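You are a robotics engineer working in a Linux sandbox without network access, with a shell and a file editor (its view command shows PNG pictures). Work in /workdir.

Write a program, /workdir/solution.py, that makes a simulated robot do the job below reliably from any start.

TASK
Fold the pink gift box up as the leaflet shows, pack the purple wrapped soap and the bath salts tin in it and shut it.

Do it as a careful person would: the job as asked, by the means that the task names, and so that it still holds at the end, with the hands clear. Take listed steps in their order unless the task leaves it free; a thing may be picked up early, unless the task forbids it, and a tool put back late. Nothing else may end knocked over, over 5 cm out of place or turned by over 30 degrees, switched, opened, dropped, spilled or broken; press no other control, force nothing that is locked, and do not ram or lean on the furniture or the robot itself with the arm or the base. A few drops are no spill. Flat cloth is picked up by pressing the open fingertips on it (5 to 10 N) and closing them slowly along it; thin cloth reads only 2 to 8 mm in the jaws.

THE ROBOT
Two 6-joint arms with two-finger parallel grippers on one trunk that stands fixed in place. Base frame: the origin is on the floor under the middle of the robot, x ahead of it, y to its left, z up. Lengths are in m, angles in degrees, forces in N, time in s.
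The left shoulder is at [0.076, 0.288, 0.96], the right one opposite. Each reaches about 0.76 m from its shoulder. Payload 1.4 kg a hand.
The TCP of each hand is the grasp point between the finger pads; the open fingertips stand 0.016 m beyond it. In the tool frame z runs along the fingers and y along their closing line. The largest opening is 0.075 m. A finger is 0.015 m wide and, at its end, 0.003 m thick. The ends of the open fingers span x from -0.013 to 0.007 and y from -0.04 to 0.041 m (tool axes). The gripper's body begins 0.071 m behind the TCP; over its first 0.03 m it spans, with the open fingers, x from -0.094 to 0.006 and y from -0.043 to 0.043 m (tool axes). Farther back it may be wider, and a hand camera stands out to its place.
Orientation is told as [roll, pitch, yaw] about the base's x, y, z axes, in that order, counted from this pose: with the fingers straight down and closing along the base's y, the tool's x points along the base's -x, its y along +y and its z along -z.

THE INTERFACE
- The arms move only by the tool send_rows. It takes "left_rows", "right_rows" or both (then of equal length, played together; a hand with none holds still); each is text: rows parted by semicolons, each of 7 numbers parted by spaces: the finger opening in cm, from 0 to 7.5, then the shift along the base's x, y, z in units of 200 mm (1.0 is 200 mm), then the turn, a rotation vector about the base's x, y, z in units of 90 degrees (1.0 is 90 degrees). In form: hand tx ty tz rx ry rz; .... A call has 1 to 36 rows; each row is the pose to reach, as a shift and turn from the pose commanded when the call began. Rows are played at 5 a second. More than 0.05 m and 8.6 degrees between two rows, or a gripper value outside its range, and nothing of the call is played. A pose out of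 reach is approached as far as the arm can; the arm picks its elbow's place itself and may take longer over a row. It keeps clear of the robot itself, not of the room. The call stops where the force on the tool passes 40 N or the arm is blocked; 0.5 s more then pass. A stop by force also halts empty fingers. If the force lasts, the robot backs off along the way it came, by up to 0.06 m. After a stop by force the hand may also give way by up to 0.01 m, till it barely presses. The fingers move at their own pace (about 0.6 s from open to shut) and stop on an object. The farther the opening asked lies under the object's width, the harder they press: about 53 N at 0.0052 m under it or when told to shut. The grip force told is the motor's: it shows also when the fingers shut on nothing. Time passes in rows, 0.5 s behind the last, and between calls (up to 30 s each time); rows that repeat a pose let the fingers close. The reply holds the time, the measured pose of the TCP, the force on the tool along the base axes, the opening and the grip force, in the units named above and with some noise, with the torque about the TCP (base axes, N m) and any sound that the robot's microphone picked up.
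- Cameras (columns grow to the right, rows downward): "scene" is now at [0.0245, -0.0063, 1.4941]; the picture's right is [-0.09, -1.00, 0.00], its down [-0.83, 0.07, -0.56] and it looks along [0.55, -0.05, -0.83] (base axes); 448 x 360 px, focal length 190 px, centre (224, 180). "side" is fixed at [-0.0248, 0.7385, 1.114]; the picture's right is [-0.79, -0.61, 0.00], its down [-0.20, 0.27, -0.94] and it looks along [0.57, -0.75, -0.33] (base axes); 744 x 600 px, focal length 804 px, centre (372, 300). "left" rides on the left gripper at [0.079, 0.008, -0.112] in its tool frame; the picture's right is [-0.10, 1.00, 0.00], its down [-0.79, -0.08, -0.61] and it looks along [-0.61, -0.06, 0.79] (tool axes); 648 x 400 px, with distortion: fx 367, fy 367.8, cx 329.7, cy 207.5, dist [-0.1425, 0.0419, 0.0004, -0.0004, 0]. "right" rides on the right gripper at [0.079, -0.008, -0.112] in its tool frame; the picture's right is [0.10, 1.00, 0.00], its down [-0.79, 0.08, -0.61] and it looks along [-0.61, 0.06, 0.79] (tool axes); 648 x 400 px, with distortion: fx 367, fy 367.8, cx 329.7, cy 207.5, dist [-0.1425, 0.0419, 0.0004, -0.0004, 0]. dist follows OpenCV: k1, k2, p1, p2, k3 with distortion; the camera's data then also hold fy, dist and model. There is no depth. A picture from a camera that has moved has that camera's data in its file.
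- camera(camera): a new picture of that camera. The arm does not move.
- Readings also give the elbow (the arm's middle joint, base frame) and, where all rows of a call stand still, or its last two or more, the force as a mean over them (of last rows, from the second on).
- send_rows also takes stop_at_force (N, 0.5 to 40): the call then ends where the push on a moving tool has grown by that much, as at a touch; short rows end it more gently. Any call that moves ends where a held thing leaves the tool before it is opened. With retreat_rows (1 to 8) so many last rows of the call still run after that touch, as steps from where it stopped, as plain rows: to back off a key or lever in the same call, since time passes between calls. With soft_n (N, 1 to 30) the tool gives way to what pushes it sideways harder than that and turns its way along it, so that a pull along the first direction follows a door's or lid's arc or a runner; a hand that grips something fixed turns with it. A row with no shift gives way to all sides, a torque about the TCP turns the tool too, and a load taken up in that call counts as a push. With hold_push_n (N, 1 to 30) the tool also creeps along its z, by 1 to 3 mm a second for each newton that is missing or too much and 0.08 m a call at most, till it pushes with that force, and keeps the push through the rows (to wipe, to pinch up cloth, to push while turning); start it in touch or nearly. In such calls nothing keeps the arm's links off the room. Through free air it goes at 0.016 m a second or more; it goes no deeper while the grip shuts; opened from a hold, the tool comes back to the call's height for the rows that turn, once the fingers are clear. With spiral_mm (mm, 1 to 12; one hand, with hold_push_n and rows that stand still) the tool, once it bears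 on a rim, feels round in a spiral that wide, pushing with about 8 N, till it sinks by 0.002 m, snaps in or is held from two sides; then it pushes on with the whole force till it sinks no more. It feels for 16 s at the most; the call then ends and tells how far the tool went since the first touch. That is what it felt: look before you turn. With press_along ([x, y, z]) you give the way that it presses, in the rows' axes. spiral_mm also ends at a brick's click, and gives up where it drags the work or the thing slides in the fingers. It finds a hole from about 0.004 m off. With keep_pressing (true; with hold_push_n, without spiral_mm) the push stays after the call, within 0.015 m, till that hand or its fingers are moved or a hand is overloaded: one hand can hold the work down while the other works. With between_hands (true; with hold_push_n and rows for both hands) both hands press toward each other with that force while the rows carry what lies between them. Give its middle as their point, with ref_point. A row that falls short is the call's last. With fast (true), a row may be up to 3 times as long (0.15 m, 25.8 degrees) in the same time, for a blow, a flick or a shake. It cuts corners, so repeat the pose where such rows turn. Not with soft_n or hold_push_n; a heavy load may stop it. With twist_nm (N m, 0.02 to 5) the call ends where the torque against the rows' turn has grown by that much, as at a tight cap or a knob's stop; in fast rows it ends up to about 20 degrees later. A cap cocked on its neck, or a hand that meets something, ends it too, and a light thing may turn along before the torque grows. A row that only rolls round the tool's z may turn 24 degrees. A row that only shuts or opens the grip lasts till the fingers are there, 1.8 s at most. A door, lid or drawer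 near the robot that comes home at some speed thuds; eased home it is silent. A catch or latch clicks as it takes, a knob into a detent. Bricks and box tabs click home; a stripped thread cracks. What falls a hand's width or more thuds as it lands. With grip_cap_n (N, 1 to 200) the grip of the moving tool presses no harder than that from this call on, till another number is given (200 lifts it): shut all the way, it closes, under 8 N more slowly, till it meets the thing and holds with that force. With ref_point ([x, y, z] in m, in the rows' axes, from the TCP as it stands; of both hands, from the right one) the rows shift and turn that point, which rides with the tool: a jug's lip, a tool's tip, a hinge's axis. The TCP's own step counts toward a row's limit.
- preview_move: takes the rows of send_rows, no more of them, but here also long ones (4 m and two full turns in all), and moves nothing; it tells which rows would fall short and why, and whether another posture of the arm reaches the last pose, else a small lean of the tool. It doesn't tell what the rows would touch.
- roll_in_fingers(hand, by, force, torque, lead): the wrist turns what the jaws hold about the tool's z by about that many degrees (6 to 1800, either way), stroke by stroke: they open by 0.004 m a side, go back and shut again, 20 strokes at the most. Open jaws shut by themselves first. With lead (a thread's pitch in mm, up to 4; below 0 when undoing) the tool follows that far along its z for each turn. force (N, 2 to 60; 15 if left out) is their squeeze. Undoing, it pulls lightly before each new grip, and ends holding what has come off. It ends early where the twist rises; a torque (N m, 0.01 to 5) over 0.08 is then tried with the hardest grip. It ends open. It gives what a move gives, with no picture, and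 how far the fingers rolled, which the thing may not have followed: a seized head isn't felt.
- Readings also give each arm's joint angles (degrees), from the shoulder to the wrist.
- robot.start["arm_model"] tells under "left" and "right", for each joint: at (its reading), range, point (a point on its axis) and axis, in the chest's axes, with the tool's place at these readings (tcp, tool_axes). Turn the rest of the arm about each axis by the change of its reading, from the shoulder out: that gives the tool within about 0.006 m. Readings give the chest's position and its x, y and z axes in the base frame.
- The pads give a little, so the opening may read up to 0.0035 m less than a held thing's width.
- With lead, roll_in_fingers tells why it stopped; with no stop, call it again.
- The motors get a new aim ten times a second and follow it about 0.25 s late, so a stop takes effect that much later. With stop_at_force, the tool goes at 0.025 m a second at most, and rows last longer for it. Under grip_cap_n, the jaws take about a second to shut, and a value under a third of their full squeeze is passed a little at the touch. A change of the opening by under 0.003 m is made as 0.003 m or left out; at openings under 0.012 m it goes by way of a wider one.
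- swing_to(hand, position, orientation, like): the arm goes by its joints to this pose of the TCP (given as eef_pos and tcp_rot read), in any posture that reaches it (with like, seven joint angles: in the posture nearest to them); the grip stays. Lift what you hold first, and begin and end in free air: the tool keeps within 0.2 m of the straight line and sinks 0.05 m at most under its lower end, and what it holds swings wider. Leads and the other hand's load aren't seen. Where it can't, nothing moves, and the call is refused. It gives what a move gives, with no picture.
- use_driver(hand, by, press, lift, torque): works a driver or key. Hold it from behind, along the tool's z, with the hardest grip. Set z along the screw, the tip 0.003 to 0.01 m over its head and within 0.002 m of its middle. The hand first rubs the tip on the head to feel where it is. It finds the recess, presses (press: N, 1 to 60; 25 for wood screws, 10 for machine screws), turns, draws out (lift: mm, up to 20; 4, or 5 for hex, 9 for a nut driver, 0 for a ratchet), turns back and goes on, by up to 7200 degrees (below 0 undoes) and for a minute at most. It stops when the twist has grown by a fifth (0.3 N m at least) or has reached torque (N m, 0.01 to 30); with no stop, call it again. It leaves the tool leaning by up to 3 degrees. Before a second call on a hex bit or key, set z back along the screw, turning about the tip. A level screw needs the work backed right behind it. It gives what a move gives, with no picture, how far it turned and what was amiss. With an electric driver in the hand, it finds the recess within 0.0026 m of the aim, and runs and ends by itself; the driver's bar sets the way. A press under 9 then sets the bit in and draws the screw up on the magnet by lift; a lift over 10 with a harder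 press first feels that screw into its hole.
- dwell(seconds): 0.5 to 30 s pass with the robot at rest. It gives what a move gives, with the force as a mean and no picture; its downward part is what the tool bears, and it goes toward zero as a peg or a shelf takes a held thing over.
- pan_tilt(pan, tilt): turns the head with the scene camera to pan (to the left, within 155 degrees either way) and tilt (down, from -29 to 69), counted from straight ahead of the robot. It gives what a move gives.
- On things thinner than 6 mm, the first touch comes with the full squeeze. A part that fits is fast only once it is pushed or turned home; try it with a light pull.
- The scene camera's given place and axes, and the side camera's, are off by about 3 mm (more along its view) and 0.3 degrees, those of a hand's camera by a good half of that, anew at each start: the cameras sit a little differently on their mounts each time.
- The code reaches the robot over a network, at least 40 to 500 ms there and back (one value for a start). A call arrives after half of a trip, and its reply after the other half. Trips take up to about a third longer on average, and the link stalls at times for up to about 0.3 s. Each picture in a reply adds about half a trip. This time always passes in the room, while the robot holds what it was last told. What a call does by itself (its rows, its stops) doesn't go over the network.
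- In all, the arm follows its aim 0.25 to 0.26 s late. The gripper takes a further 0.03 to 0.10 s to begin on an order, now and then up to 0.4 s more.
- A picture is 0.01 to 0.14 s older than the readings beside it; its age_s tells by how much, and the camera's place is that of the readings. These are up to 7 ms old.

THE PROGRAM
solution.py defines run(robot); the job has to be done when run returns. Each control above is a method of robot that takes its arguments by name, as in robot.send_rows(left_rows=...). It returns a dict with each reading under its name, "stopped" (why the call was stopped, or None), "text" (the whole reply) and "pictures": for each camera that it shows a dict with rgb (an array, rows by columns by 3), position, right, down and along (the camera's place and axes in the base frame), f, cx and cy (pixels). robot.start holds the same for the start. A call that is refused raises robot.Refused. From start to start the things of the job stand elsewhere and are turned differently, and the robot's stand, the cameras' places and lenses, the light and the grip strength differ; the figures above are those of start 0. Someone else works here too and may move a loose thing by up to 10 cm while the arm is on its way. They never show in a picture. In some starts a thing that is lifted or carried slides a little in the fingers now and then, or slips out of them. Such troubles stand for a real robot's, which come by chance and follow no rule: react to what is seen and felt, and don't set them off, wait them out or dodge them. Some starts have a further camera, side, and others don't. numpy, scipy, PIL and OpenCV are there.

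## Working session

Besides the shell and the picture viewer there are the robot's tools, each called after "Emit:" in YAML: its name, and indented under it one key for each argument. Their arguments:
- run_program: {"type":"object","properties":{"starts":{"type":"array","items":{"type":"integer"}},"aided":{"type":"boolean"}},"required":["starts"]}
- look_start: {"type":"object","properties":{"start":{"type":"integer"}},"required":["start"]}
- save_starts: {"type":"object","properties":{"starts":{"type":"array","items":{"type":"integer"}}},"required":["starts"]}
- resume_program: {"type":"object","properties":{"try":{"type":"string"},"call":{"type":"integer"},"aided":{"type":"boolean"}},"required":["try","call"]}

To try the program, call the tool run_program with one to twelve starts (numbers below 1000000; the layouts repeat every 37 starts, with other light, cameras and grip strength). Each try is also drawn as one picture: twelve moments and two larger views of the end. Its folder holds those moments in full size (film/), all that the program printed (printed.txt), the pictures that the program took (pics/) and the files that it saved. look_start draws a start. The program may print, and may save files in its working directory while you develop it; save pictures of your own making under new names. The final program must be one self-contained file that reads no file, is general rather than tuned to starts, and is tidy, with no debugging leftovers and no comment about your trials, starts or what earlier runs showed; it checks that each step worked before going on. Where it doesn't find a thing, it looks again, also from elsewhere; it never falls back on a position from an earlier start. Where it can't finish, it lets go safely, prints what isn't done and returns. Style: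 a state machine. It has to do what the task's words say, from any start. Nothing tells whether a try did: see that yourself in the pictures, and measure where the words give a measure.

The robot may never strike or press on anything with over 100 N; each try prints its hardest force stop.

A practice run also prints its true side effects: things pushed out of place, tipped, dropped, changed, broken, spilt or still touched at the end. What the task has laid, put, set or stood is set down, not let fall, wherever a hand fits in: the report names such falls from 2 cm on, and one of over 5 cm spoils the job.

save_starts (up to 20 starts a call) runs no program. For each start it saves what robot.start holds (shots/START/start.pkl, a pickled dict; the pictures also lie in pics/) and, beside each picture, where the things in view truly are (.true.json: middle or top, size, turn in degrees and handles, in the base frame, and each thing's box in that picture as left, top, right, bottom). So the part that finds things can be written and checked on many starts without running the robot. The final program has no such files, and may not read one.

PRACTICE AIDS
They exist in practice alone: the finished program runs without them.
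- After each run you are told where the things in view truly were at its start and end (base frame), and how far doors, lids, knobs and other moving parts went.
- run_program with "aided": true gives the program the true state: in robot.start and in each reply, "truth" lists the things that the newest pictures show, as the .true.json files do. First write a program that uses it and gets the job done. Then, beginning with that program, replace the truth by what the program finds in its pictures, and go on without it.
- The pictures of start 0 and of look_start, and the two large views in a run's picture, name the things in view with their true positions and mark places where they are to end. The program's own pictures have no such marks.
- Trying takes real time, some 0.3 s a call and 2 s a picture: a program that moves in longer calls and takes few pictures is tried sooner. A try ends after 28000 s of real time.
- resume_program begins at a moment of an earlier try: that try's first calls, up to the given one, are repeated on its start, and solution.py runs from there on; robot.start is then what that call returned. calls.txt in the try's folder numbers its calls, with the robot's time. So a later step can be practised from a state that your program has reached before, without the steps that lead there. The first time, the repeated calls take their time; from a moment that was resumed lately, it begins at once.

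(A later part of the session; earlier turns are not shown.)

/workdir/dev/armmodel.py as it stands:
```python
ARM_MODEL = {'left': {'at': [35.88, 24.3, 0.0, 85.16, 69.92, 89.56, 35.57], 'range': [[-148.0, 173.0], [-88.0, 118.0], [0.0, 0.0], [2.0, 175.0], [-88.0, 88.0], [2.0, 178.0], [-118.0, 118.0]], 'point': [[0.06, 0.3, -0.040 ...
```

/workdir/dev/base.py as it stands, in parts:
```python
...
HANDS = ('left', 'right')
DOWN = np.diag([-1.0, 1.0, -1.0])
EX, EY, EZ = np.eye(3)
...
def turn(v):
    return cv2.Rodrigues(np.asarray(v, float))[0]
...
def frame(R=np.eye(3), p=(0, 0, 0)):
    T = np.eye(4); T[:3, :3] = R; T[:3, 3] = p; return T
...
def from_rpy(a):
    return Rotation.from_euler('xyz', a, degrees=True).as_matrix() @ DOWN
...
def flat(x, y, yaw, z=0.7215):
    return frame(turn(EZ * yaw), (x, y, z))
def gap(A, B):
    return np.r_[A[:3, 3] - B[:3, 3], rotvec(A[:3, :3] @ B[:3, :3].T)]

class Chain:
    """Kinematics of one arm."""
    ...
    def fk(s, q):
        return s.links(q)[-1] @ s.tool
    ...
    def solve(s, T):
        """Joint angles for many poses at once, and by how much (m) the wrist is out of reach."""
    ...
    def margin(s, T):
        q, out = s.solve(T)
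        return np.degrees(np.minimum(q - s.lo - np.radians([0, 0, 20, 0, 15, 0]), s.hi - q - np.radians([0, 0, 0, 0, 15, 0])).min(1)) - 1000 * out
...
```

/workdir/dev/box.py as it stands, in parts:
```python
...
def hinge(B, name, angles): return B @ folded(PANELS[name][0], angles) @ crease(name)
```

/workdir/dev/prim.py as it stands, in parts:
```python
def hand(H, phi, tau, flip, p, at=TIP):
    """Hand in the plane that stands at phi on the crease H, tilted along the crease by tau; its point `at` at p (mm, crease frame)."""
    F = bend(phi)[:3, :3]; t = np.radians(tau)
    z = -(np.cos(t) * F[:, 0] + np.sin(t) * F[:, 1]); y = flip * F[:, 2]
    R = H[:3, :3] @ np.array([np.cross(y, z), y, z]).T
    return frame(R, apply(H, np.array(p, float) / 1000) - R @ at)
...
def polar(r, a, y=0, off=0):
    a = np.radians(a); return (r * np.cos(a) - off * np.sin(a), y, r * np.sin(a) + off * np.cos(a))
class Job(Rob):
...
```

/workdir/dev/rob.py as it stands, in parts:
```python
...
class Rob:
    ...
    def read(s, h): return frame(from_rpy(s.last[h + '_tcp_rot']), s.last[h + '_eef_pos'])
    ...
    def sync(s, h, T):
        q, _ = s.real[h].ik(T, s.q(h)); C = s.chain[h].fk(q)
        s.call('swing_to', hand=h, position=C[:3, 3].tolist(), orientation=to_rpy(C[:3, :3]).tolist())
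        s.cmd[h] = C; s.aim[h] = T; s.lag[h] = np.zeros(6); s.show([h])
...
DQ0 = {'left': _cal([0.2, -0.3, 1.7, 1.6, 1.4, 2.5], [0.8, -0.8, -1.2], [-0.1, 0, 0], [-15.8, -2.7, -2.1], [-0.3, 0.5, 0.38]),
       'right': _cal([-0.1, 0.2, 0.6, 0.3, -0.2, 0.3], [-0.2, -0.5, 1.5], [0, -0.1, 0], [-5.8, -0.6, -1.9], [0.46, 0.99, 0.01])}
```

View /workdir/view/a.png

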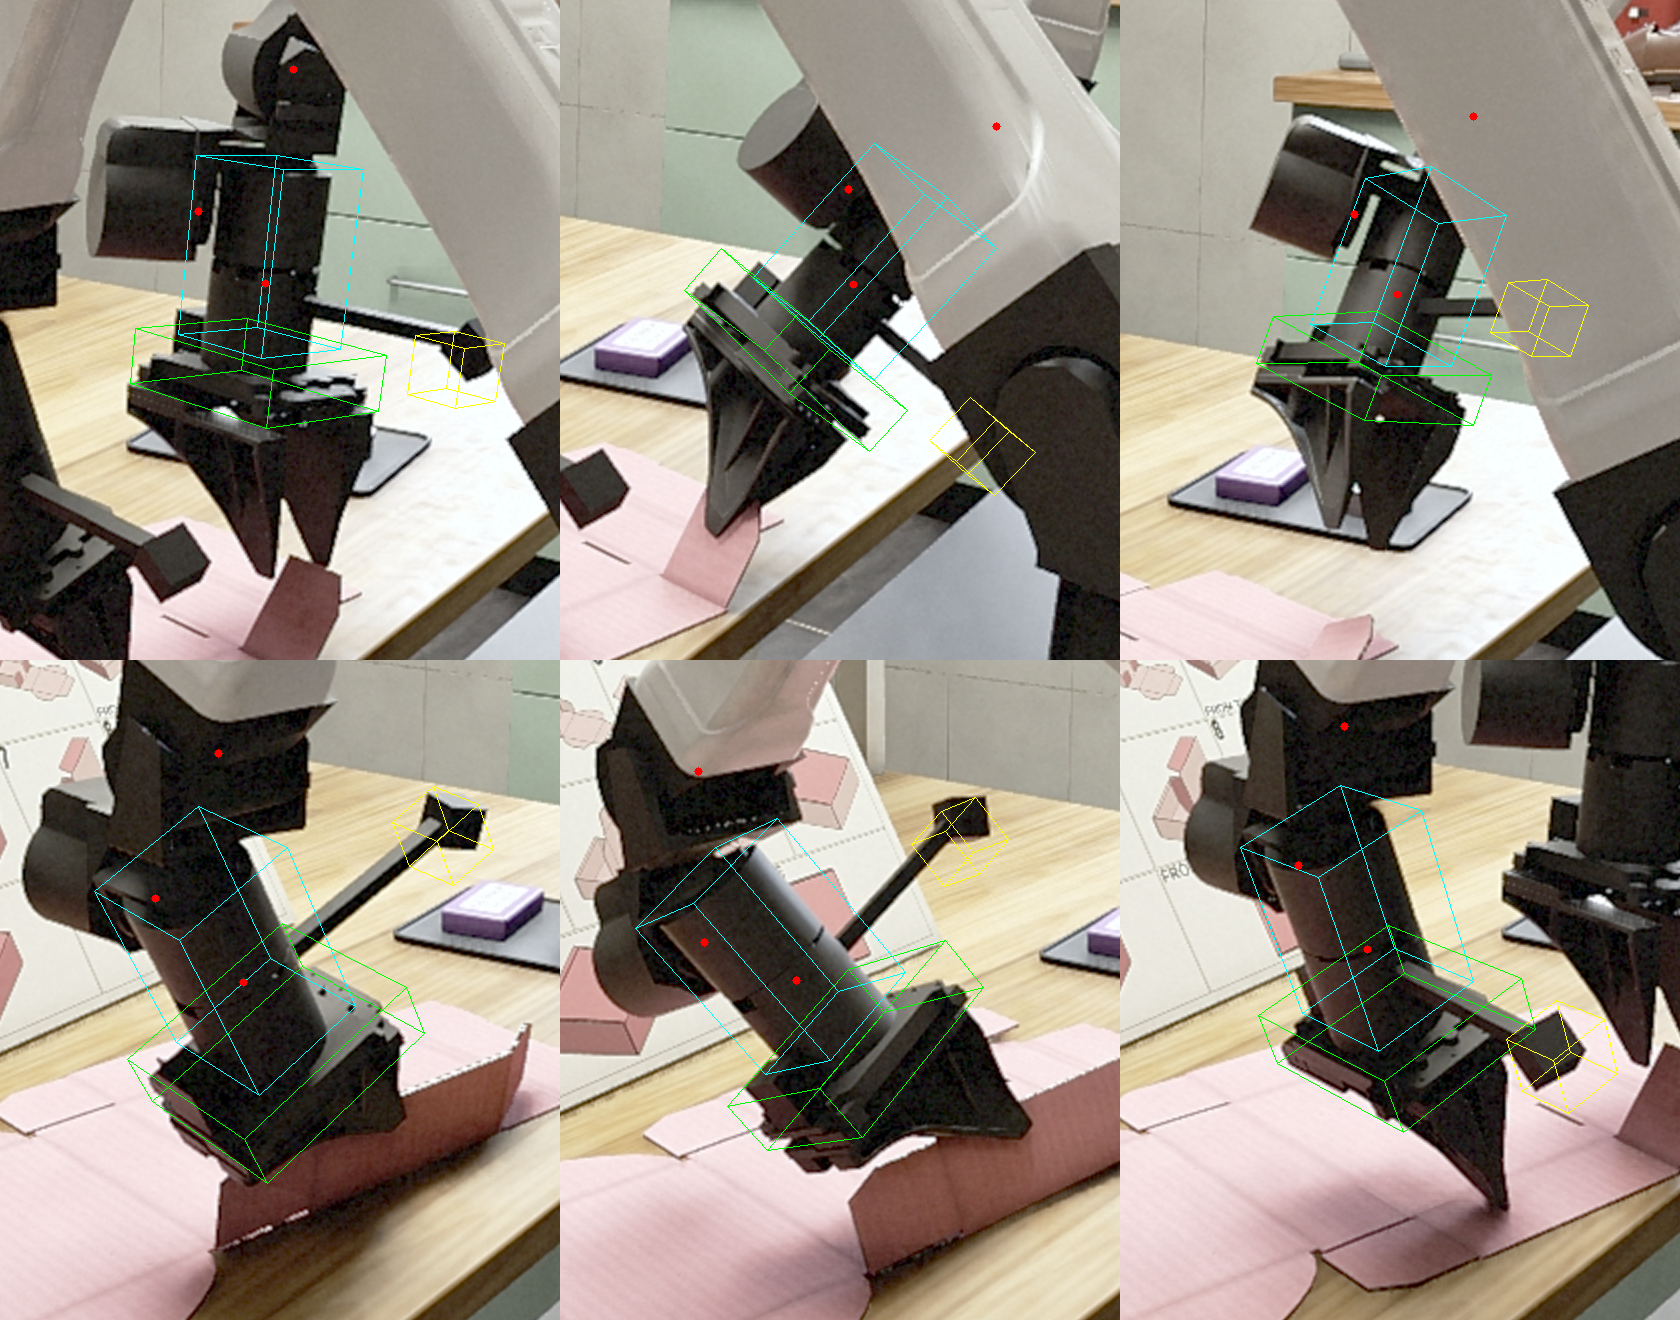

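```bash
cd /workdir; cat > dev/body.py <<'EOF'
def hand_points(w):
    """Points (tool frame) on the surface of a hand with opening w."""
    pts = []
    for z, x0, x1, t in ((16, -5, 5, 3), (8, -8, 5.5, 5), (0, -11, 6, 7), (-10, -15, 6.5, 10), (-20, -20, 7, 13), (-30, -28, 7.5, 16), (-40, -38, 8, 19), (-52, -60, 8, 23), (-65, -90, 8, 27)):
        for x in np.linspace(x0, x1, 2 + int((x1 - x0) / 22)):
            for m in (1, -1): pts += [(x, m * w * 500, z), (x, m * min(w * 500 + t, 50), z)]
    pts += [(x, y, z) for x in (-94, -69, -44, -19, 6) for y in (-44, -22, 0, 22, 44) for z in (-71, -92)]
    pts += [(-44 + 30 * np.cos(a), 30 * np.sin(a), z) for a in np.arange(8) * np.pi / 4 for z in (-120, -150, -175, -197)]
    pts += [(82 + x, y, -122 + z) for x, z in ((-20, 0), (20, 0), (0, 20), (0, -20)) for y in (-22, 22)] + [(x, 0, -126) for x in (0, 20, 40)]
    return np.array(pts) / 1000
EOF
cat > /tmp/t.py <<'EOF'
for f in ('base','armmodel','rob','box','prim','body'): exec(open(f'/workdir/dev/{f}.py').read())
C={h:Chain(ARM_MODEL[h],np.array([0,0,.96])) for h in HANDS}; HP=hand_points(0.003)
for name in ('left side','right side'):
  print(name)
  for bx,by,yaw in [(x,y,a) for x in (.34,.40,.47) for y in (0,.1) for a in (-30,0,30)]:
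    B=flat(bx,by,np.radians(yaw)); H=hinge(B,name,{}); best=[]
    A=np.arange(75,166,5)
    for h in HANDS:
      for flip in (1,-1):
        for tau in range(-60,61,10):
          for y in (-50,0,50):
            T=np.array([hand(H,a,tau,flip,polar(30,a,y)) for a in A]); m=C[h].margin(T)
            z=(np.einsum('nij,pj->npi',T[:,:3,:3],HP)+T[:,None,:3,3])[...,2].min(1)-0.723
            ok=(m>3)&(z>0.004); n=np.argmin(np.r_[ok,False]); best.append((A[n-1] if n else 0,-abs(tau),h,flip,tau,y,'z' if n<len(A) and z[n]<=.004 else 'ik'))
    print('  ',bx,by,yaw,[str(v) for v in max(best)])
EOF
cd /tmp; python3 t.py
```

```text
left side
   0.34 0 -30 ['155', '-10', 'right', '-1', '10', '50', 'z']
   0.34 0 0 ['150', '-40', 'right', '-1', '40', '50', 'z']
   0.34 0 30 ['155', '-10', 'left', '1', '-10', '0', 'z']
   0.34 0.1 -30 ['155', '-10', 'right', '-1', '10', '50', 'z']
   0.34 0.1 0 ['150', '-40', 'right', '-1', '40', '50', 'z']
   0.34 0.1 30 ['155', '-10', 'left', '1', '-10', '0', 'z']
   0.4 0 -30 ['155', '-20', 'right', '-1', '20', '50', 'z']
   0.4 0 0 ['145', '-40', 'right', '-1', '40', '0', 'ik']
   0.4 0 30 ['155', '-20', 'left', '1', '-20', '0', 'z']
   0.4 0.1 -30 ['155', '-20', 'right', '-1', '20', '50', 'z']
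   0.4 0.1 0 ['145', '-40', 'right', '-1', '40', '50', 'ik']
   0.4 0.1 30 ['155', '-20', 'left', '1', '-20', '-50', 'z']
   0.47 0 -30 ['150', '-30', 'right', '-1', '30', '50', 'z']
   0.47 0 0 ['135', '-50', 'right', '-1', '50', '50', 'ik']
   0.47 0 30 ['150', '-30', 'left', '1', '-30', '0', 'z']
   0.47 0.1 -30 ['150', '-30', 'right', '-1', '30', '50', 'z']
   0.47 0.1 0 ['135', '-50', 'right', '-1', '50', '50', 'ik']
   0.47 0.1 30 ['150', '-30', 'left', '1', '-30', '0', 'z']
right side
   0.34 0 -30 ['155', '0', 'right', '1', '0', '0', 'z']
   0.34 0 0 ['155', '0', 'right', '1', '0', '-50', 'z']
   0.34 0 30 ['155', '0', 'left', '-1', '0', '50', 'z']
   0.34 0.1 -30 ['155', '0', 'right', '1', '0', '-50', 'z']
   0.34 0.1 0 ['155', '0', 'left', '-1', '0', '50', 'z']
   0.34 0.1 30 ['155', '0', 'left', '-1', '0', '50', 'z']
   0.4 0 -30 ['155', '0', 'right', '1', '0', '-50', 'z']
   0.4 0 0 ['150', '-10', 'right', '-1', '-10', '-50', 'z']
   0.4 0 30 ['155', '0', 'left', '-1', '0', '50', 'z']
   0.4 0.1 -30 ['155', '-10', 'right', '1', '-10', '-50', 'z']
   0.4 0.1 0 ['155', '0', 'left', '1', '0', '0', 'z']
   0.4 0.1 30 ['155', '0', 'left', '-1', '0', '50', 'z']
   0.47 0 -30 ['155', '-20', 'right', '1', '-20', '-50', 'z']
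   0.47 0 0 ['0', '0', 'right', '1', '0', '50', 'ik']
   0.47 0 30 ['155', '-20', 'left', '-1', '20', '50', 'z']
   0.47 0.1 -30 ['150', '-30', 'right', '1', '-30', '-50', 'z']
   0.47 0.1 0 ['0', '0', 'right', '1', '0', '50', 'ik']
   0.47 0.1 30 ['155', '-10', 'left', '-1', '10', '50', 'z']
```

```bash
cd /workdir; cat > dev/e18.py <<'EOF'
def run(robot):
    b = Job(robot, DQ0); rng = np.random.default_rng(1); out = []
    def rand(h, lo, hi, lean=50):
        while True:
            l = rng.uniform(0, lean); a = rng.uniform(0, 2 * np.pi)
            T = frame(turn(np.radians(l) * np.array([np.cos(a), np.sin(a), 0])) @ turn(EZ * rng.uniform(-np.pi, np.pi)) @ DOWN, rng.uniform(lo, hi))
            if b.chain[h].margin([T])[0] > 4: return T
    def rows(h, Ts, w): return '; '.join(' '.join(f'{x:.5f}' for x in [w, *(gap(T, b.cmd[h]) / np.repeat([0.2, np.pi / 2], 3))]) for T in Ts)
    def path(h, T, n=6):
        q0, q1 = b.chain[h].solve([b.cmd[h], T])[0]
        return [b.chain[h].fk(q0 + (q1 - q0) * t) for t in np.linspace(0, 1, n + 1)[1:]]
    b.sync('left', frame(from_rpy([0, 0, 0]), (0.32, 0.45, 0.9))); b.sync('right', frame(from_rpy([0, 0, 0]), (0.32, -0.45, 0.9)))
    for i in range(900):
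        if i % 3:
            Ts = {'left': rand('left', (0.25, -0.08, 0.70), (0.55, 0.25, 0.85)), 'right': rand('right', (0.25, -0.15, 0.70), (0.55, 0.15, 0.85))}
        else:
            h = HANDS[i // 3 % 2]; m = 1 if h == 'left' else -1; lo, hi = sorted((-0.1 * m, 0.4 * m))
            Ts = {h: rand(h, (0.12, lo, 0.68), (0.36, hi, 0.95), 70)}
        paths = {h: path(h, T) for h, T in Ts.items()}
        try: text = robot.preview_move(**{h + '_rows': rows(h, p, 2.0) for h, p in paths.items()})['text']
        except robot.Refused as e: text = 'refused ' + str(e)
        out.append((paths, text))
    pickle.dump((out, b.cmd), open('prev.pkl', 'wb'))
EOF
cat dev/base.py dev/armmodel.py dev/rob.py dev/box.py dev/prim.py dev/e18.py > solution.py
```

```text
(no output)
```

Emit:
run_program:
  starts: [0]

```text
start 0: the program crashed; ended at 2 s after 1 calls; force stops 0; side effects: none; picture: runs/029_start0/film.png
truly, at the start (base frame, m): pink gift box middle [0.462, 0.098, 0.721], turned -14.0 degrees; purple wrapped soap middle [0.556, -0.25, 0.734], turned -80.0 degrees; pink gift box inside top [0.463, 0.1, 0.723], turned -14.0 degrees; bath salts tin middle [0.47, -0.258, 0.734], turned -84.0 degrees; pink gift box left side middle [0.358, 0.124, 0.721], turned to -0.0 degrees (shut 90.0, open 0.0); pink gift box left front ear middle [0.335, 0.029, 0.721], turned to -0.0 degrees (shut 90.0, open 0.0); pink gift box front wall middle [0.439, 0.004, 0.721], turned to -0.0 degrees (shut 90.0, open 0.0); pink gift box left back ear middle [0.381, 0.218, 0.721], turned to 0.0 degrees (shut 90.0, open 0.0); pink gift box wall top middle [0.432, -0.024, 0.721], turned to -0.0 degrees (shut 90.0, open 0.0); pink gift box inner wall middle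 [0.426, -0.052, 0.721], turned to -0.0 degrees (shut 90.0, open 0.0); pink gift box back wall middle [0.485, 0.193, 0.721], turned to -0.0 degrees (shut 90.0, open 0.0); pink gift box right side middle [0.566, 0.073, 0.721], turned to -0.0 degrees (shut 90.0, open 0.0); pink gift box right front ear middle [0.543, -0.021, 0.721], turned to -0.0 degrees (shut 90.0, open 0.0); pink gift box left lid wing middle [0.414, 0.308, 0.721], turned to 0.0 degrees (shut 90.0, open 0.0); pink gift box lid middle [0.507, 0.282, 0.721], turned to 0.0 degrees (shut 90.0, open 0.0); pink gift box right back ear middle [0.589, 0.167, 0.721], turned to 0.0 degrees (shut 90.0, open 0.0)
truly, at the end (base frame, m): pink gift box middle [0.462, 0.098, 0.721], turned -14.0 degrees; purple wrapped soap middle [0.556, -0.25, 0.734], turned -80.0 degrees; pink gift box inside top [0.463, 0.1, 0.723], turned -14.0 degrees; bath salts tin middle [0.47, -0.258, 0.734], turned -84.0 degrees; pink gift box left lid wing middle [0.414, 0.308, 0.721], turned to 0.0 degrees (shut 90.0, open 0.0); pink gift box lid flap middle [0.527, 0.367, 0.721], turned to 0.0 degrees (shut 90.0, open 0.0); pink gift box left back ear middle [0.381, 0.218, 0.721], turned to 0.0 degrees (shut 90.0, open 0.0); pink gift box lid middle [0.507, 0.282, 0.721], turned to 0.0 degrees (shut 90.0, open 0.0); pink gift box back wall middle [0.485, 0.193, 0.721], turned to -0.0 degrees (shut 90.0, open 0.0); pink gift box left side middle [0.358, 0.124, 0.721], turned to -0.0 degrees (shut 90.0, open 0.0); pink gift box right lid wing middle [0.601, 0.263, 0.721], turned to 0.0 degrees (shut 90.0, open 0.0); pink gift box right back ear middle [0.589, 0.167, 0.721], turned to 0.0 degrees (shut 90.0, open 0.0); black soap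 tray middle [0.513, -0.254, 0.724], turned -84.0 degrees
truly, parts that move: pink gift box left side turns from 90 (shut) to 0 (open) degrees: -0 at the start, -0 to -0 on the way, -0 at the end; pink gift box left front ear turns from 90 (shut) to 0 (open) degrees: -0 at the start, -0 to -0 on the way, -0 at the end; pink gift box front wall turns from 90 (shut) to 0 (open) degrees: -0 at the start, -0 to -0 on the way, -0 at the end; pink gift box left back ear turns from 90 (shut) to 0 (open) degrees: 0 at the start, 0 to 0 on the way, 0 at the end; pink gift box wall top turns from 90 (shut) to 0 (open) degrees: -0 at the start, -0 to -0 on the way, -0 at the end; pink gift box inner wall turns from 90 (shut) to 0 (open) degrees: -0 at the start, -0 to -0 on the way, -0 at the end; pink gift box back wall turns from 90 (shut) to 0 (open) degrees: -0 at the start, -0 to -0 on the way, -0 at the end; pink gift box right side turns from 90 (shut) to 0 (open) degrees: -0 at the start, -0 to -0 on the way, -0 at the end
Traceback (most recent call last):
  File "solution.py", line 363, in run
    b.sync('left', frame(from_rpy([0, 0, 0]), (0.32, 0.45, 0.9))); b.sync('right', frame(from_rpy([0, 0, 0]), (0.32, -0.45, 0.9)))
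    ~~~~~~^^^^^^^^^^^^^^^^^^^^^^^^^^^^^^^^^^^^^^^^^^^^^^^^^^^^^^^
  File "solution.py", line 169, in sync
    s.cmd[h] = C; s.aim[h] = T; s.lag[h] = np.zeros(6); s.show([h])
                                                        ~~~~~~^^^^^
  File "solution.py", line 175, in show
    P(line, '|', s.angles(), '|', fm(apply(inv(s.B), t['centre']) * 1000), int(t['yaw']), t['tilt'] or '')
                                                     ~^^^^^^^^^^
TypeError: 'NoneType' object is not subscriptable
```

```bash
cd /workdir; d=$(ls -d runs/* | tail -1); echo $d; python3 - $d <<'EOF'
import pickle,sys,re,collections
out,cmd=pickle.load(open(sys.argv[1]+'/prev.pkl','rb'))
c=collections.Counter(re.sub(r'[\d.]+','N',t) for p,t in out)
for k,v in c.most_common(12): print(v,k[:420])
print(collections.Counter(m for p,t in out for m in re.findall(r'row \d+: ([^;]*)',t)))
EOF
```

```text
runs/029_start0Traceback (most recent call last):
  File "<stdin>", line 2, in <module>
FileNotFoundError: [Errno 2] No such file or directory: 'runs/029_start0/prev.pkl'
```

```bash
cd /workdir; ls; ls dev runs; wc -l dev/*.py; cat dev/mk.sh; cat dev/e18.py
```

```text
dev
pics
runs
shots
solution.py
start0
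view
dev:
armmodel.py
base.py
body.py
box.py
cal.pkl
dry.py
e1.py
e10.py
e11.py
e12.py
e13.py
e14.py
e15.py
e16.py
e17.py
e18.py
e2.py
e3.py
e4.py
e5.py
e6.py
e7.py
e8.py
e9.py
flatfit.py
lib0.py
mk.sh
prim.py
rect.py
rob.py
sheet.py
t1.py
t2.py
t3.py
t4.py
t5.py
t6.py

runs:
003_start0
004_start0
004_start18
004_start31
004_start32
005_start0
006_start0
007_start0
008_start0
009_start0
010_start0
011_start0
012_start0
013_start0
014_start0
015_start0
016_start0
017_start0
018_start0
019_start0
020_start0
021_start0
022_start0
023_start0
024_start0
025_start0
026_start0
027_start0
028_start0
029_start0
    1 dev/armmodel.py
  117 dev/base.py
   10 dev/body.py
   26 dev/box.py
   47 dev/dry.py
   27 dev/e1.py
   41 dev/e10.py
   42 dev/e11.py
   11 dev/e12.py
   21 dev/e13.py
   12 dev/e14.py
   22 dev/e15.py
   29 dev/e16.py
   27 dev/e17.py
   23 dev/e18.py
   22 dev/e2.py
   32 dev/e3.py
   27 dev/e4.py
   32 dev/e5.py
   37 dev/e6.py
   29 dev/e7.py
   39 dev/e8.py
   39 dev/e9.py
   64 dev/flatfit.py
   54 dev/lib0.py
  105 dev/prim.py
   36 dev/rect.py
  102 dev/rob.py
   20 dev/sheet.py
   25 dev/t1.py
   19 dev/t2.py
   35 dev/t3.py
   13 dev/t4.py
   24 dev/t5.py
   11 dev/t6.py
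 1221 total
#!/bin/bash
cd /workdir; cat dev/base.py dev/armmodel.py dev/rob.py dev/box.py dev/prim.py dev/$1.py > solution.py; shift; python3 dev/dry.py "$@"
def run(robot):
    b = Job(robot, DQ0); rng = np.random.default_rng(1); out = []
    def rand(h, lo, hi, lean=50):
        while True:
            l = rng.uniform(0, lean); a = rng.uniform(0, 2 * np.pi)
            T = frame(turn(np.radians(l) * np.array([np.cos(a), np.sin(a), 0])) @ turn(EZ * rng.uniform(-np.pi, np.pi)) @ DOWN, rng.uniform(lo, hi))
            if b.chain[h].margin([T])[0] > 4: return T
    def rows(h, Ts, w): return '; '.join(' '.join(f'{x:.5f}' for x in [w, *(gap(T, b.cmd[h]) / np.repeat([0.2, np.pi / 2], 3))]) for T in Ts)
    def path(h, T, n=6):
        q0, q1 = b.chain[h].solve([b.cmd[h], T])[0]
        return [b.chain[h].fk(q0 + (q1 - q0) * t) for t in np.linspace(0, 1, n + 1)[1:]]
    b.sync('left', frame(from_rpy([0, 0, 0]), (0.32, 0.45, 0.9))); b.sync('right', frame(from_rpy([0, 0, 0]), (0.32, -0.45, 0.9)))
    for i in range(900):
        if i % 3:
            Ts = {'left': rand('left', (0.25, -0.08, 0.70), (0.55, 0.25, 0.85)), 'right': rand('right', (0.25, -0.15, 0.70), (0.55, 0.15, 0.85))}
        else:
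            h = HANDS[i // 3 % 2]; m = 1 if h == 'left' else -1; lo, hi = sorted((-0.1 * m, 0.4 * m))
            Ts = {h: rand(h, (0.12, lo, 0.68), (0.36, hi, 0.95), 70)}
        paths = {h: path(h, T) for h, T in Ts.items()}
        try: text = robot.preview_move(**{h + '_rows': rows(h, p, 2.0) for h, p in paths.items()})['text']
        except robot.Refused as e: text = 'refused ' + str(e)
        out.append((paths, text))
    pickle.dump((out, b.cmd), open('prev.pkl', 'wb'))
```

```bash
cd /workdir; cat dev/base.py dev/rob.py dev/box.py
```

```text
import copy
import numpy as np
import cv2
from scipy.spatial.transform import Rotation
np.set_printoptions(precision=4, suppress=True, linewidth=220)
HANDS = ('left', 'right')
DOWN = np.diag([-1.0, 1.0, -1.0])
EX, EY, EZ = np.eye(3)

def unit(v):
    v = np.asarray(v, float); return v / np.linalg.norm(v)
def turn(v):
    return cv2.Rodrigues(np.asarray(v, float))[0]
def rotvec(R):
    return Rotation.from_matrix(R).as_rotvec()
def frame(R=np.eye(3), p=(0, 0, 0)):
    T = np.eye(4); T[:3, :3] = R; T[:3, 3] = p; return T
def inv(T):
    return frame(T[:3, :3].T, -T[:3, :3].T @ T[:3, 3])
def apply(T, P):
    return np.asarray(P, float) @ T[:3, :3].T + T[:3, 3]
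def about(point, axis, angle):
    R = turn(np.asarray(axis, float) * angle); return frame(R, point - R @ point)
def from_rpy(a):
    return Rotation.from_euler('xyz', a, degrees=True).as_matrix() @ DOWN
def to_rpy(R):
    return Rotation.from_matrix(R @ DOWN).as_euler('xyz', degrees=True)
def flat(x, y, yaw, z=0.7215):
    return frame(turn(EZ * yaw), (x, y, z))
def gap(A, B):
    return np.r_[A[:3, 3] - B[:3, 3], rotvec(A[:3, :3] @ B[:3, :3].T)]

class Chain:
    """Kinematics of one arm."""
    def __init__(s, model, chest):
        k = [i for i, (lo, hi) in enumerate(model['range']) if hi > lo]
        s.used = k
        s.q0 = np.radians(model['at'])[k]
        s.lo, s.hi = np.radians(model['range'])[k].T
        s.point = np.array(model['point'])[k] + chest
        s.axis = np.array([unit(model['axis'][i]) for i in k])
        u, _, vt = np.linalg.svd(np.array(model['tool_axes']).T)
        s.tool = frame(u @ vt, np.array(model['tcp']) + chest)
    def adjusted(s, x):
        """The chain with joint offsets x[:6], a tool offset x[6:12] and a base offset x[12:18]."""
        c = copy.copy(s); W = frame(turn(x[15:18]), x[12:15])
        c.q0 = s.q0 - x[:6]; c.point = apply(W, s.point); c.axis = s.axis @ W[:3, :3].T
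        c.tool = W @ s.tool @ frame(turn(x[9:12]), x[6:9])
        return c
    def links(s, q):
        T = np.eye(4); out = []
        for p, a, d in zip(s.point, s.axis, q - s.q0):
            T = T @ about(p, a, d); out.append(T)
        return out
    def fk(s, q):
        return s.links(q)[-1] @ s.tool
    def jac(s, q):
        L = s.links(q); T = L[-1] @ s.tool
        A = np.array([M[:3, :3] @ a for M, a in zip(L, s.axis)])
        P = np.array([apply(M, p) for M, p in zip(L, s.point)])
        return T, np.hstack([np.cross(A, T[:3, 3] - P), A]).T
    def solve(s, T):
        """Joint angles for many poses at once, and by how much (m) the wrist is out of reach."""
        T = np.asarray(T); o, up = s.point[0], s.axis[0] * np.sign(s.axis[0, 2])
        n0, a5, a6 = s.axis[1], s.axis[4], s.axis[5]; r0 = np.cross(n0, up)
        wrist = s.point[5] + a6 * ((s.point[4] - s.point[5]) @ a6)
        p = (np.r_[s.point[1:4], [wrist]] - o) @ (r0 + 1j * up)
        M = T @ inv(s.tool); R = M[:, :3, :3]; w = R @ wrist + M[:, :3, 3] - o; roll = R @ a6
        az = np.arctan2(w @ n0, w @ r0); c, n = np.cos(az)[:, None], np.sin(az)[:, None]
        r, side = c * r0 + n * n0, c * n0 - n * r0
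        five = np.cross(side, roll) * np.sign(np.cross(n0, a6) @ a5); five /= np.linalg.norm(five, axis=1)[:, None] + 1e-12
        pitch = (np.sum(five * r, 1) + 1j * five @ up) / (a5 @ (r0 + 1j * up))
        d = np.sum(w * r, 1) + 1j * w @ up - (p[3] - p[2]) * pitch - p[0]
        l1, l2 = abs(p[1] - p[0]), abs(p[2] - p[1])
        upper = d / abs(d) * np.exp(1j * np.arccos(np.clip((l1 ** 2 + abs(d) ** 2 - l2 ** 2) / (2 * l1 * abs(d)), -1, 1))) * l1
        u, f = upper / (p[1] - p[0]), (d - upper) / (p[2] - p[1])
        signed = lambda a, b, axis: np.arctan2(np.sum(np.cross(a, b) * axis, -1), np.sum(a * b, -1))
        q5 = signed(np.cross(five, side), roll, five) - signed(np.cross(a5, n0), a6, a5)
        dq = np.c_[az * np.sign(s.axis[0, 2]), -np.angle(u), -np.angle(f / u), -np.angle(pitch / f), q5, signed(five, R @ a5, roll)]
        mid = (s.lo + s.hi) / 2
        return (s.q0 + dq - mid + np.pi) % (2 * np.pi) - np.pi + mid, np.maximum(abs(d) - l1 - l2, 0)
    def margin(s, T):
        q, out = s.solve(T)
        return np.degrees(np.minimum(q - s.lo - np.radians([0, 0, 20, 0, 15, 0]), s.hi - q - np.radians([0, 0, 0, 0, 15, 0])).min(1)) - 1000 * out
    def ik(s, goal, q, its=30):
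        q = q.copy(); w = np.array([1, 1, 1, .2, .2, .2])
        for _ in range(its):
            T, J = s.jac(q); e = gap(goal, T) * w
            if np.linalg.norm(e) < 2e-5: break
            J = J * w[:, None]
            d = np.linalg.solve(J.T @ J + 1e-5 * np.eye(6), J.T @ e)
            q = np.clip(q + d * min(1, 0.4 / np.abs(d).max()), s.lo, s.hi)
        return q, np.linalg.norm(e)

class Picture:
    def __init__(s, d):
        s.rgb = d['rgb']
        u, _, vt = np.linalg.svd(np.array([d['right'], d['down'], d['along']], float).T)
        s.pose = frame(u @ vt, d['position'])
        s.f = np.array([d['f'], d.get('fy', d['f'])]); s.c = np.array([d['cx'], d['cy']]) - 0.5
        s.k = np.array(d.get('dist', np.zeros(5)), float)
        s.h, s.w = s.rgb.shape[:2]
    def project(s, P):
        """P in the camera's frame."""
        z = np.maximum(P[..., 2], 1e-3); x, y = P[..., 0] / z, P[..., 1] / z
        r2 = np.minimum(x * x + y * y, 4.0); k1, k2, p1, p2, k3 = s.k
        g = 1 + r2 * (k1 + r2 * (k2 + r2 * k3))
        return np.stack([x * g + 2 * p1 * x * y + p2 * (r2 + 2 * x * x), y * g + p1 * (r2 + 2 * y * y) + 2 * p2 * x * y], -1) * s.f + s.c
    def rays(s, uv):
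        K = np.array([[s.f[0], 0, s.c[0]], [0, s.f[1], s.c[1]], [0, 0, 1]])
        n = cv2.undistortPointsIter(np.asarray(uv, float).reshape(-1, 1, 2), K, s.k, None, None, (3, 20, 1e-6))[:, 0]
        return np.c_[n, np.ones(len(n))]
    def sample(s, img, uv):
        uv = np.asarray(uv, np.float32)
        return cv2.remap(img, uv[..., 0], uv[..., 1], cv2.INTER_LINEAR, borderMode=cv2.BORDER_REPLICATE)
    def inside(s, uv, m=2):
        return (uv[..., 0] > m) & (uv[..., 0] < s.w - 1 - m) & (uv[..., 1] > m) & (uv[..., 1] < s.h - 1 - m)
import time, pickle
LAG = np.radians([0.25, 0.8, 0.5, 0.5, 0.45, 0.38])
KP = np.array([80, 80, 80, 10, 10, 10.0])
TIP = np.array([0, 0, 0.016])
OUT = open('out.txt', 'w')
def P(*a): print(*a, file=OUT, flush=True)
def fm(v): return ','.join(str(int(round(x))) for x in v)
def tool(B, tip, yaw, lean=(0, 0), at=TIP):
    """tip in mm (box frame), yaw in deg (direction of the hand's body in box frame), lean: wrist displaced toward (x,y) by that many degrees."""
    R = B[:3, :3] @ turn(np.radians([-lean[1], lean[0], 0])) @ turn(EZ * np.radians(yaw)) @ DOWN
    return frame(R, apply(B, np.array(tip) / 1000) - R @ at)
class Rob:
    def __init__(s, robot, dq=None):
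        s.r = robot; s.last = robot.start; s.n = 0; s.log = []; s.truth = {}
        s.model = ARM_MODEL
        s.chain = {h: Chain(s.model[h], np.array([0, 0, 0.96])) for h in HANDS}
        s.real = {h: s.chain[h].adjusted(dq[h]) if dq else s.chain[h] for h in HANDS}
        s.cmd = {h: s.read(h) for h in HANDS}
        s.aim = {h: s.true(h) for h in HANDS}
        s.lag = {h: np.zeros(6) for h in HANDS}
        s.push = {h: np.zeros(3) for h in HANDS}; s.at = {h: TIP for h in HANDS}
        s.grip = {h: min(0.075, s.last[h + '_grip_width']) for h in HANDS}
        s.note(robot.start); s.B = np.eye(4); s.k = 0
    def note(s, r):
        for t in r.get('truth', []): s.truth[t['name'].replace('pink gift box ', '')] = t
    def read(s, h): return frame(from_rpy(s.last[h + '_tcp_rot']), s.last[h + '_eef_pos'])
    def q(s, h): return s.chain[h].ik(s.read(h), np.radians(s.last[h + '_joint angles'])[s.chain[h].used])[0]
    def true(s, h): return s.real[h].fk(s.q(h))
    def call(s, name, **k):
        t = time.time(); r = getattr(s.r, name)(**k); s.n += 1
        if 'left_eef_pos' in r: s.last = r
        s.note(r)
        s.log.append((name, k, {a: b for a, b in r.items() if a != 'pictures'}, {h: s.cmd[h].copy() for h in HANDS}))
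        extra = [l for l in r['text'].split('\n') if l.split(':')[0].split('_')[0] not in ('time', 'left', 'right', 'chest position', 'chest axes', 'head pan, tilt', 'taken') and 'joints allow' not in l and 'stops so far' not in l and not l.startswith('stopped')]
        if name != 'camera' and (extra or r.get('stopped')): P(f'#{s.n} {name} stopped={str(r.get("stopped"))[:70]}', extra or '')
        return r
    def shoot(s, cam, name=None):
        r = s.call('camera', camera=cam); d = r['pictures'][cam]
        s.log[-1][2]['pic'] = d; s.log[-1][2]['state'] = {a: b for a, b in s.last.items() if a != 'pictures'}
        if name is not None:
            s.k += 1; im = d['rgb'][..., ::-1].copy(); cv2.putText(im, f'{s.k} {name}', (5, 20), 0, 0.7, (0, 0, 255), 2); cv2.imwrite(f'my_{s.k:03d}_{cam}.jpg', im)
        return Picture(d)
    def angles(s):
        return ' '.join(f"{''.join(w[0] for w in k.split()) if k != 'lid' else k}={t['now']:.0f}" for k, t in sorted(s.truth.items()) if 'now' in t and abs(t['now']) > 2.5)
    def box(s):
        t = s.truth['pink gift box']; c = np.array(t['centre']); a = np.radians(t['yaw'])
        return flat(c[0], c[1], a)
    def sync(s, h, T):
        q, _ = s.real[h].ik(T, s.q(h)); C = s.chain[h].fk(q)
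        s.call('swing_to', hand=h, position=C[:3, 3].tolist(), orientation=to_rpy(C[:3, :3]).tolist())
        s.cmd[h] = C; s.aim[h] = T; s.lag[h] = np.zeros(6); s.show([h])
    def show(s, hands):
        t = s.truth.get('pink gift box'); line = f'#{s.n}'
        for h in hands:
            T = s.true(h); tip = apply(inv(s.B), apply(T, TIP)) * 1000; e = tip - apply(inv(s.B), apply(s.aim[h], TIP)) * 1000
            line += f' |{h[0]} {fm(tip)} e {fm(e)} F {fm(s.B[:3, :3].T @ s.last[h + "_force"])} w{s.last[h + "_grip_width"]*1000:.0f}'
        P(line, '|', s.angles(), '|', fm(apply(inv(s.B), t['centre']) * 1000), int(t['yaw']), t['tilt'] or '')
    def move(s, goals, step=0.03, astep=6.0, hold=0, quiet=False, **k):
        """goals: hand -> list of T or dict(T=, grip=, push=)"""
        paths = {h: [] for h in goals}
        cur = {h: dict(T=s.aim[h], grip=s.grip[h], push=s.push[h]) for h in goals}
        for i in range(max(len(g) for g in goals.values())):
            tg = {h: g[min(i, len(g) - 1)] for h, g in goals.items()}
            tg = {h: {**cur[h], **(t if isinstance(t, dict) else dict(T=t))} for h, t in tg.items()}
            g = {h: gap(tg[h]['T'] @ frame(p=TIP), cur[h]['T'] @ frame(p=TIP)) for h in goals}
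            n = int(np.ceil(max(max(np.linalg.norm(v[:3]) / step, np.degrees(np.linalg.norm(v[3:])) / astep, np.linalg.norm(tg[h]['push'] - cur[h]['push']) / 3, 1e-6) for h, v in g.items())))
            for h in goals:
                A = cur[h]['T'] @ frame(p=TIP)
                paths[h] += [(frame(turn(g[h][3:] * j / n) @ A[:3, :3], A[:3, 3] + g[h][:3] * j / n) @ frame(p=-TIP), tg[h]['grip'], cur[h]['push'] + (np.array(tg[h]['push']) - cur[h]['push']) * j / n) for j in range(1, n + 1)]
                cur[h] = tg[h]; cur[h]['push'] = np.array(cur[h]['push'], float)
        cmds = {}
        for h in goals:
            paths[h] += [paths[h][-1]] * hold
            ch = s.real[h]; q = ch.solve([s.aim[h]])[0][0]; cmds[h] = []; bad = False
            for T, g, F in paths[h]:
                (q1,), (e,) = ch.solve([T]); e += np.abs(np.clip(q1, ch.lo, ch.hi) - q1).max()
                if e > 1e-3 and not bad: bad = True; P('UNREACHABLE', h, round(e, 3), np.degrees(q1).round())
                q1 = np.clip(q1, ch.lo, ch.hi)
                s.lag[h] = np.clip(s.lag[h] + 3 * (q1 - q), -LAG, LAG); q = q1
                Tq, J = ch.jac(q)
                qc = q + s.lag[h] + J.T @ np.r_[F, np.cross(Tq[:3, :3] @ s.at[h], F)] / KP
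                cmds[h].append((s.chain[h].fk(np.clip(qc, ch.lo + 0.03, ch.hi - 0.03)), g))
            s.aim[h], s.grip[h], s.push[h] = paths[h][-1]
        for a in range(0, len(next(iter(paths.values()))), 36):
            args = {}
            for h in goals:
                A = s.cmd[h]
                args[h + '_rows'] = '; '.join(' '.join(f'{x:.5f}' for x in [g * 100, *(gap(T, A) / np.repeat([0.2, np.pi / 2], 3))]) for T, g in cmds[h][a:a + 36])
                s.cmd[h] = cmds[h][a:a + 36][-1][0]
            r = s.call('send_rows', **args, **k)
            if r['stopped'] or 'out of reach' in r['text']:
                for h in goals: s.cmd[h] = s.read(h); s.aim[h] = s.true(h); s.push[h] = np.zeros(3)
                break
        if not quiet: s.show(list(goals))
        return r
    def save(s): pickle.dump(s.log, open('log.pkl', 'wb'))
def _cal(dq, mp, mr, bp, br):
    B = flat(0.4622, 0.098, np.radians(-13.6))
    W = B @ inv(frame(turn(np.radians(br)), np.array(bp) / 1000)) @ inv(B)
    return np.r_[np.radians(dq), np.array(mp) / 1000, np.radians(mr), W[:3, 3], rotvec(W[:3, :3])]
DQ0 = {'left': _cal([0.2, -0.3, 1.7, 1.6, 1.4, 2.5], [0.8, -0.8, -1.2], [-0.1, 0, 0], [-15.8, -2.7, -2.1], [-0.3, 0.5, 0.38]),
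       'right': _cal([-0.1, 0.2, 0.6, 0.3, -0.2, 0.3], [-0.2, -0.5, 1.5], [0, -0.1, 0], [-5.8, -0.6, -1.9], [0.46, 0.99, 0.01])}
# panel: parent, hinge point in the flat blank (mm), outward direction, outline in the flat blank (mm)
def _mirror(pts): return [(-x, y) for x, y in pts]
def _sym(pts): return pts + _mirror(pts)[::-1]
PANELS = {'base': (None, (0, 0), (0, 1), _sym([(81.5, -71.5), (81.5, 71.5)])),
    'front wall': ('base', (0, -71.5), (0, -1), _sym([(81.5, -122.6), (81.5, -71.5)])),
    'wall top': ('front wall', (0, -122.6), (0, -1), _sym([(78, -129.3), (78.5, -122.6)])),
    'inner wall': ('wall top', (0, -129.3), (0, -1), _sym([(28, -177.5), (28.5, -180), (60.5, -180), (61, -177.5), (76, -177.5), (78, -129.3)])),
    'back wall': ('base', (0, 71.5), (0, 1), _sym([(81, 71.5), (81, 122.7)])),
    'lid': ('back wall', (0, 122.7), (0, 1), _sym([(77.1, 122.7), (77.1, 255.6)])),
    'lid flap': ('lid', (0, 255.6), (0, 1), _sym([(72, 255.6), (61, 298)]))}
for _name, _m in (('right', 1), ('left', -1)):
    _f = lambda pts: pts if _m > 0 else _mirror(pts)[::-1]
    PANELS[_name + ' side'] = ('base', (81.5 * _m, 0), (_m, 0), _f([(81.5, -68.2), (132.7, -68.2), (132.7, 68.2), (81.5, 68.2)]))
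    PANELS[_name + ' front ear'] = (_name + ' side', (107.8 * _m, -68.2), (0, -1), _f([(84.3, -68.2), (84.3, -126.5), (121, -126.5), (131.3, -106.5), (131.3, -68.2)]))
    PANELS[_name + ' back ear'] = (_name + ' side', (107.8 * _m, 68.2), (0, 1), _f([(131.3, 68.2), (131.3, 106), (121, 126.5), (84.3, 126.5), (84.3, 68.2)]))
    PANELS[_name + ' lid wing'] = ('lid', (77.1 * _m, 190), (_m, 0), _f([(77.1, 128.5), (86, 131), (96, 140), (105, 151), (113, 163), (120.5, 176), (120.5, 233), (77.1, 248)]))
def crease(name):
    """Frame of a crease in the flat blank: x outward, y along the crease, z up."""
    _, p, u, _ = PANELS[name]; u = np.r_[u, 0.0]
    return frame(np.array([u, np.cross(EZ, u), EZ]).T, np.r_[p, 0] / 1000)
def bend(deg): return frame(turn(-EY * np.radians(deg)))
def folded(name, angles):
    if name == 'base': return np.eye(4)
    C = crease(name)
    return folded(PANELS[name][0], angles) @ C @ bend(angles.get(name, 0.0)) @ inv(C)
def hinge(B, name, angles): return B @ folded(PANELS[name][0], angles) @ crease(name)
```

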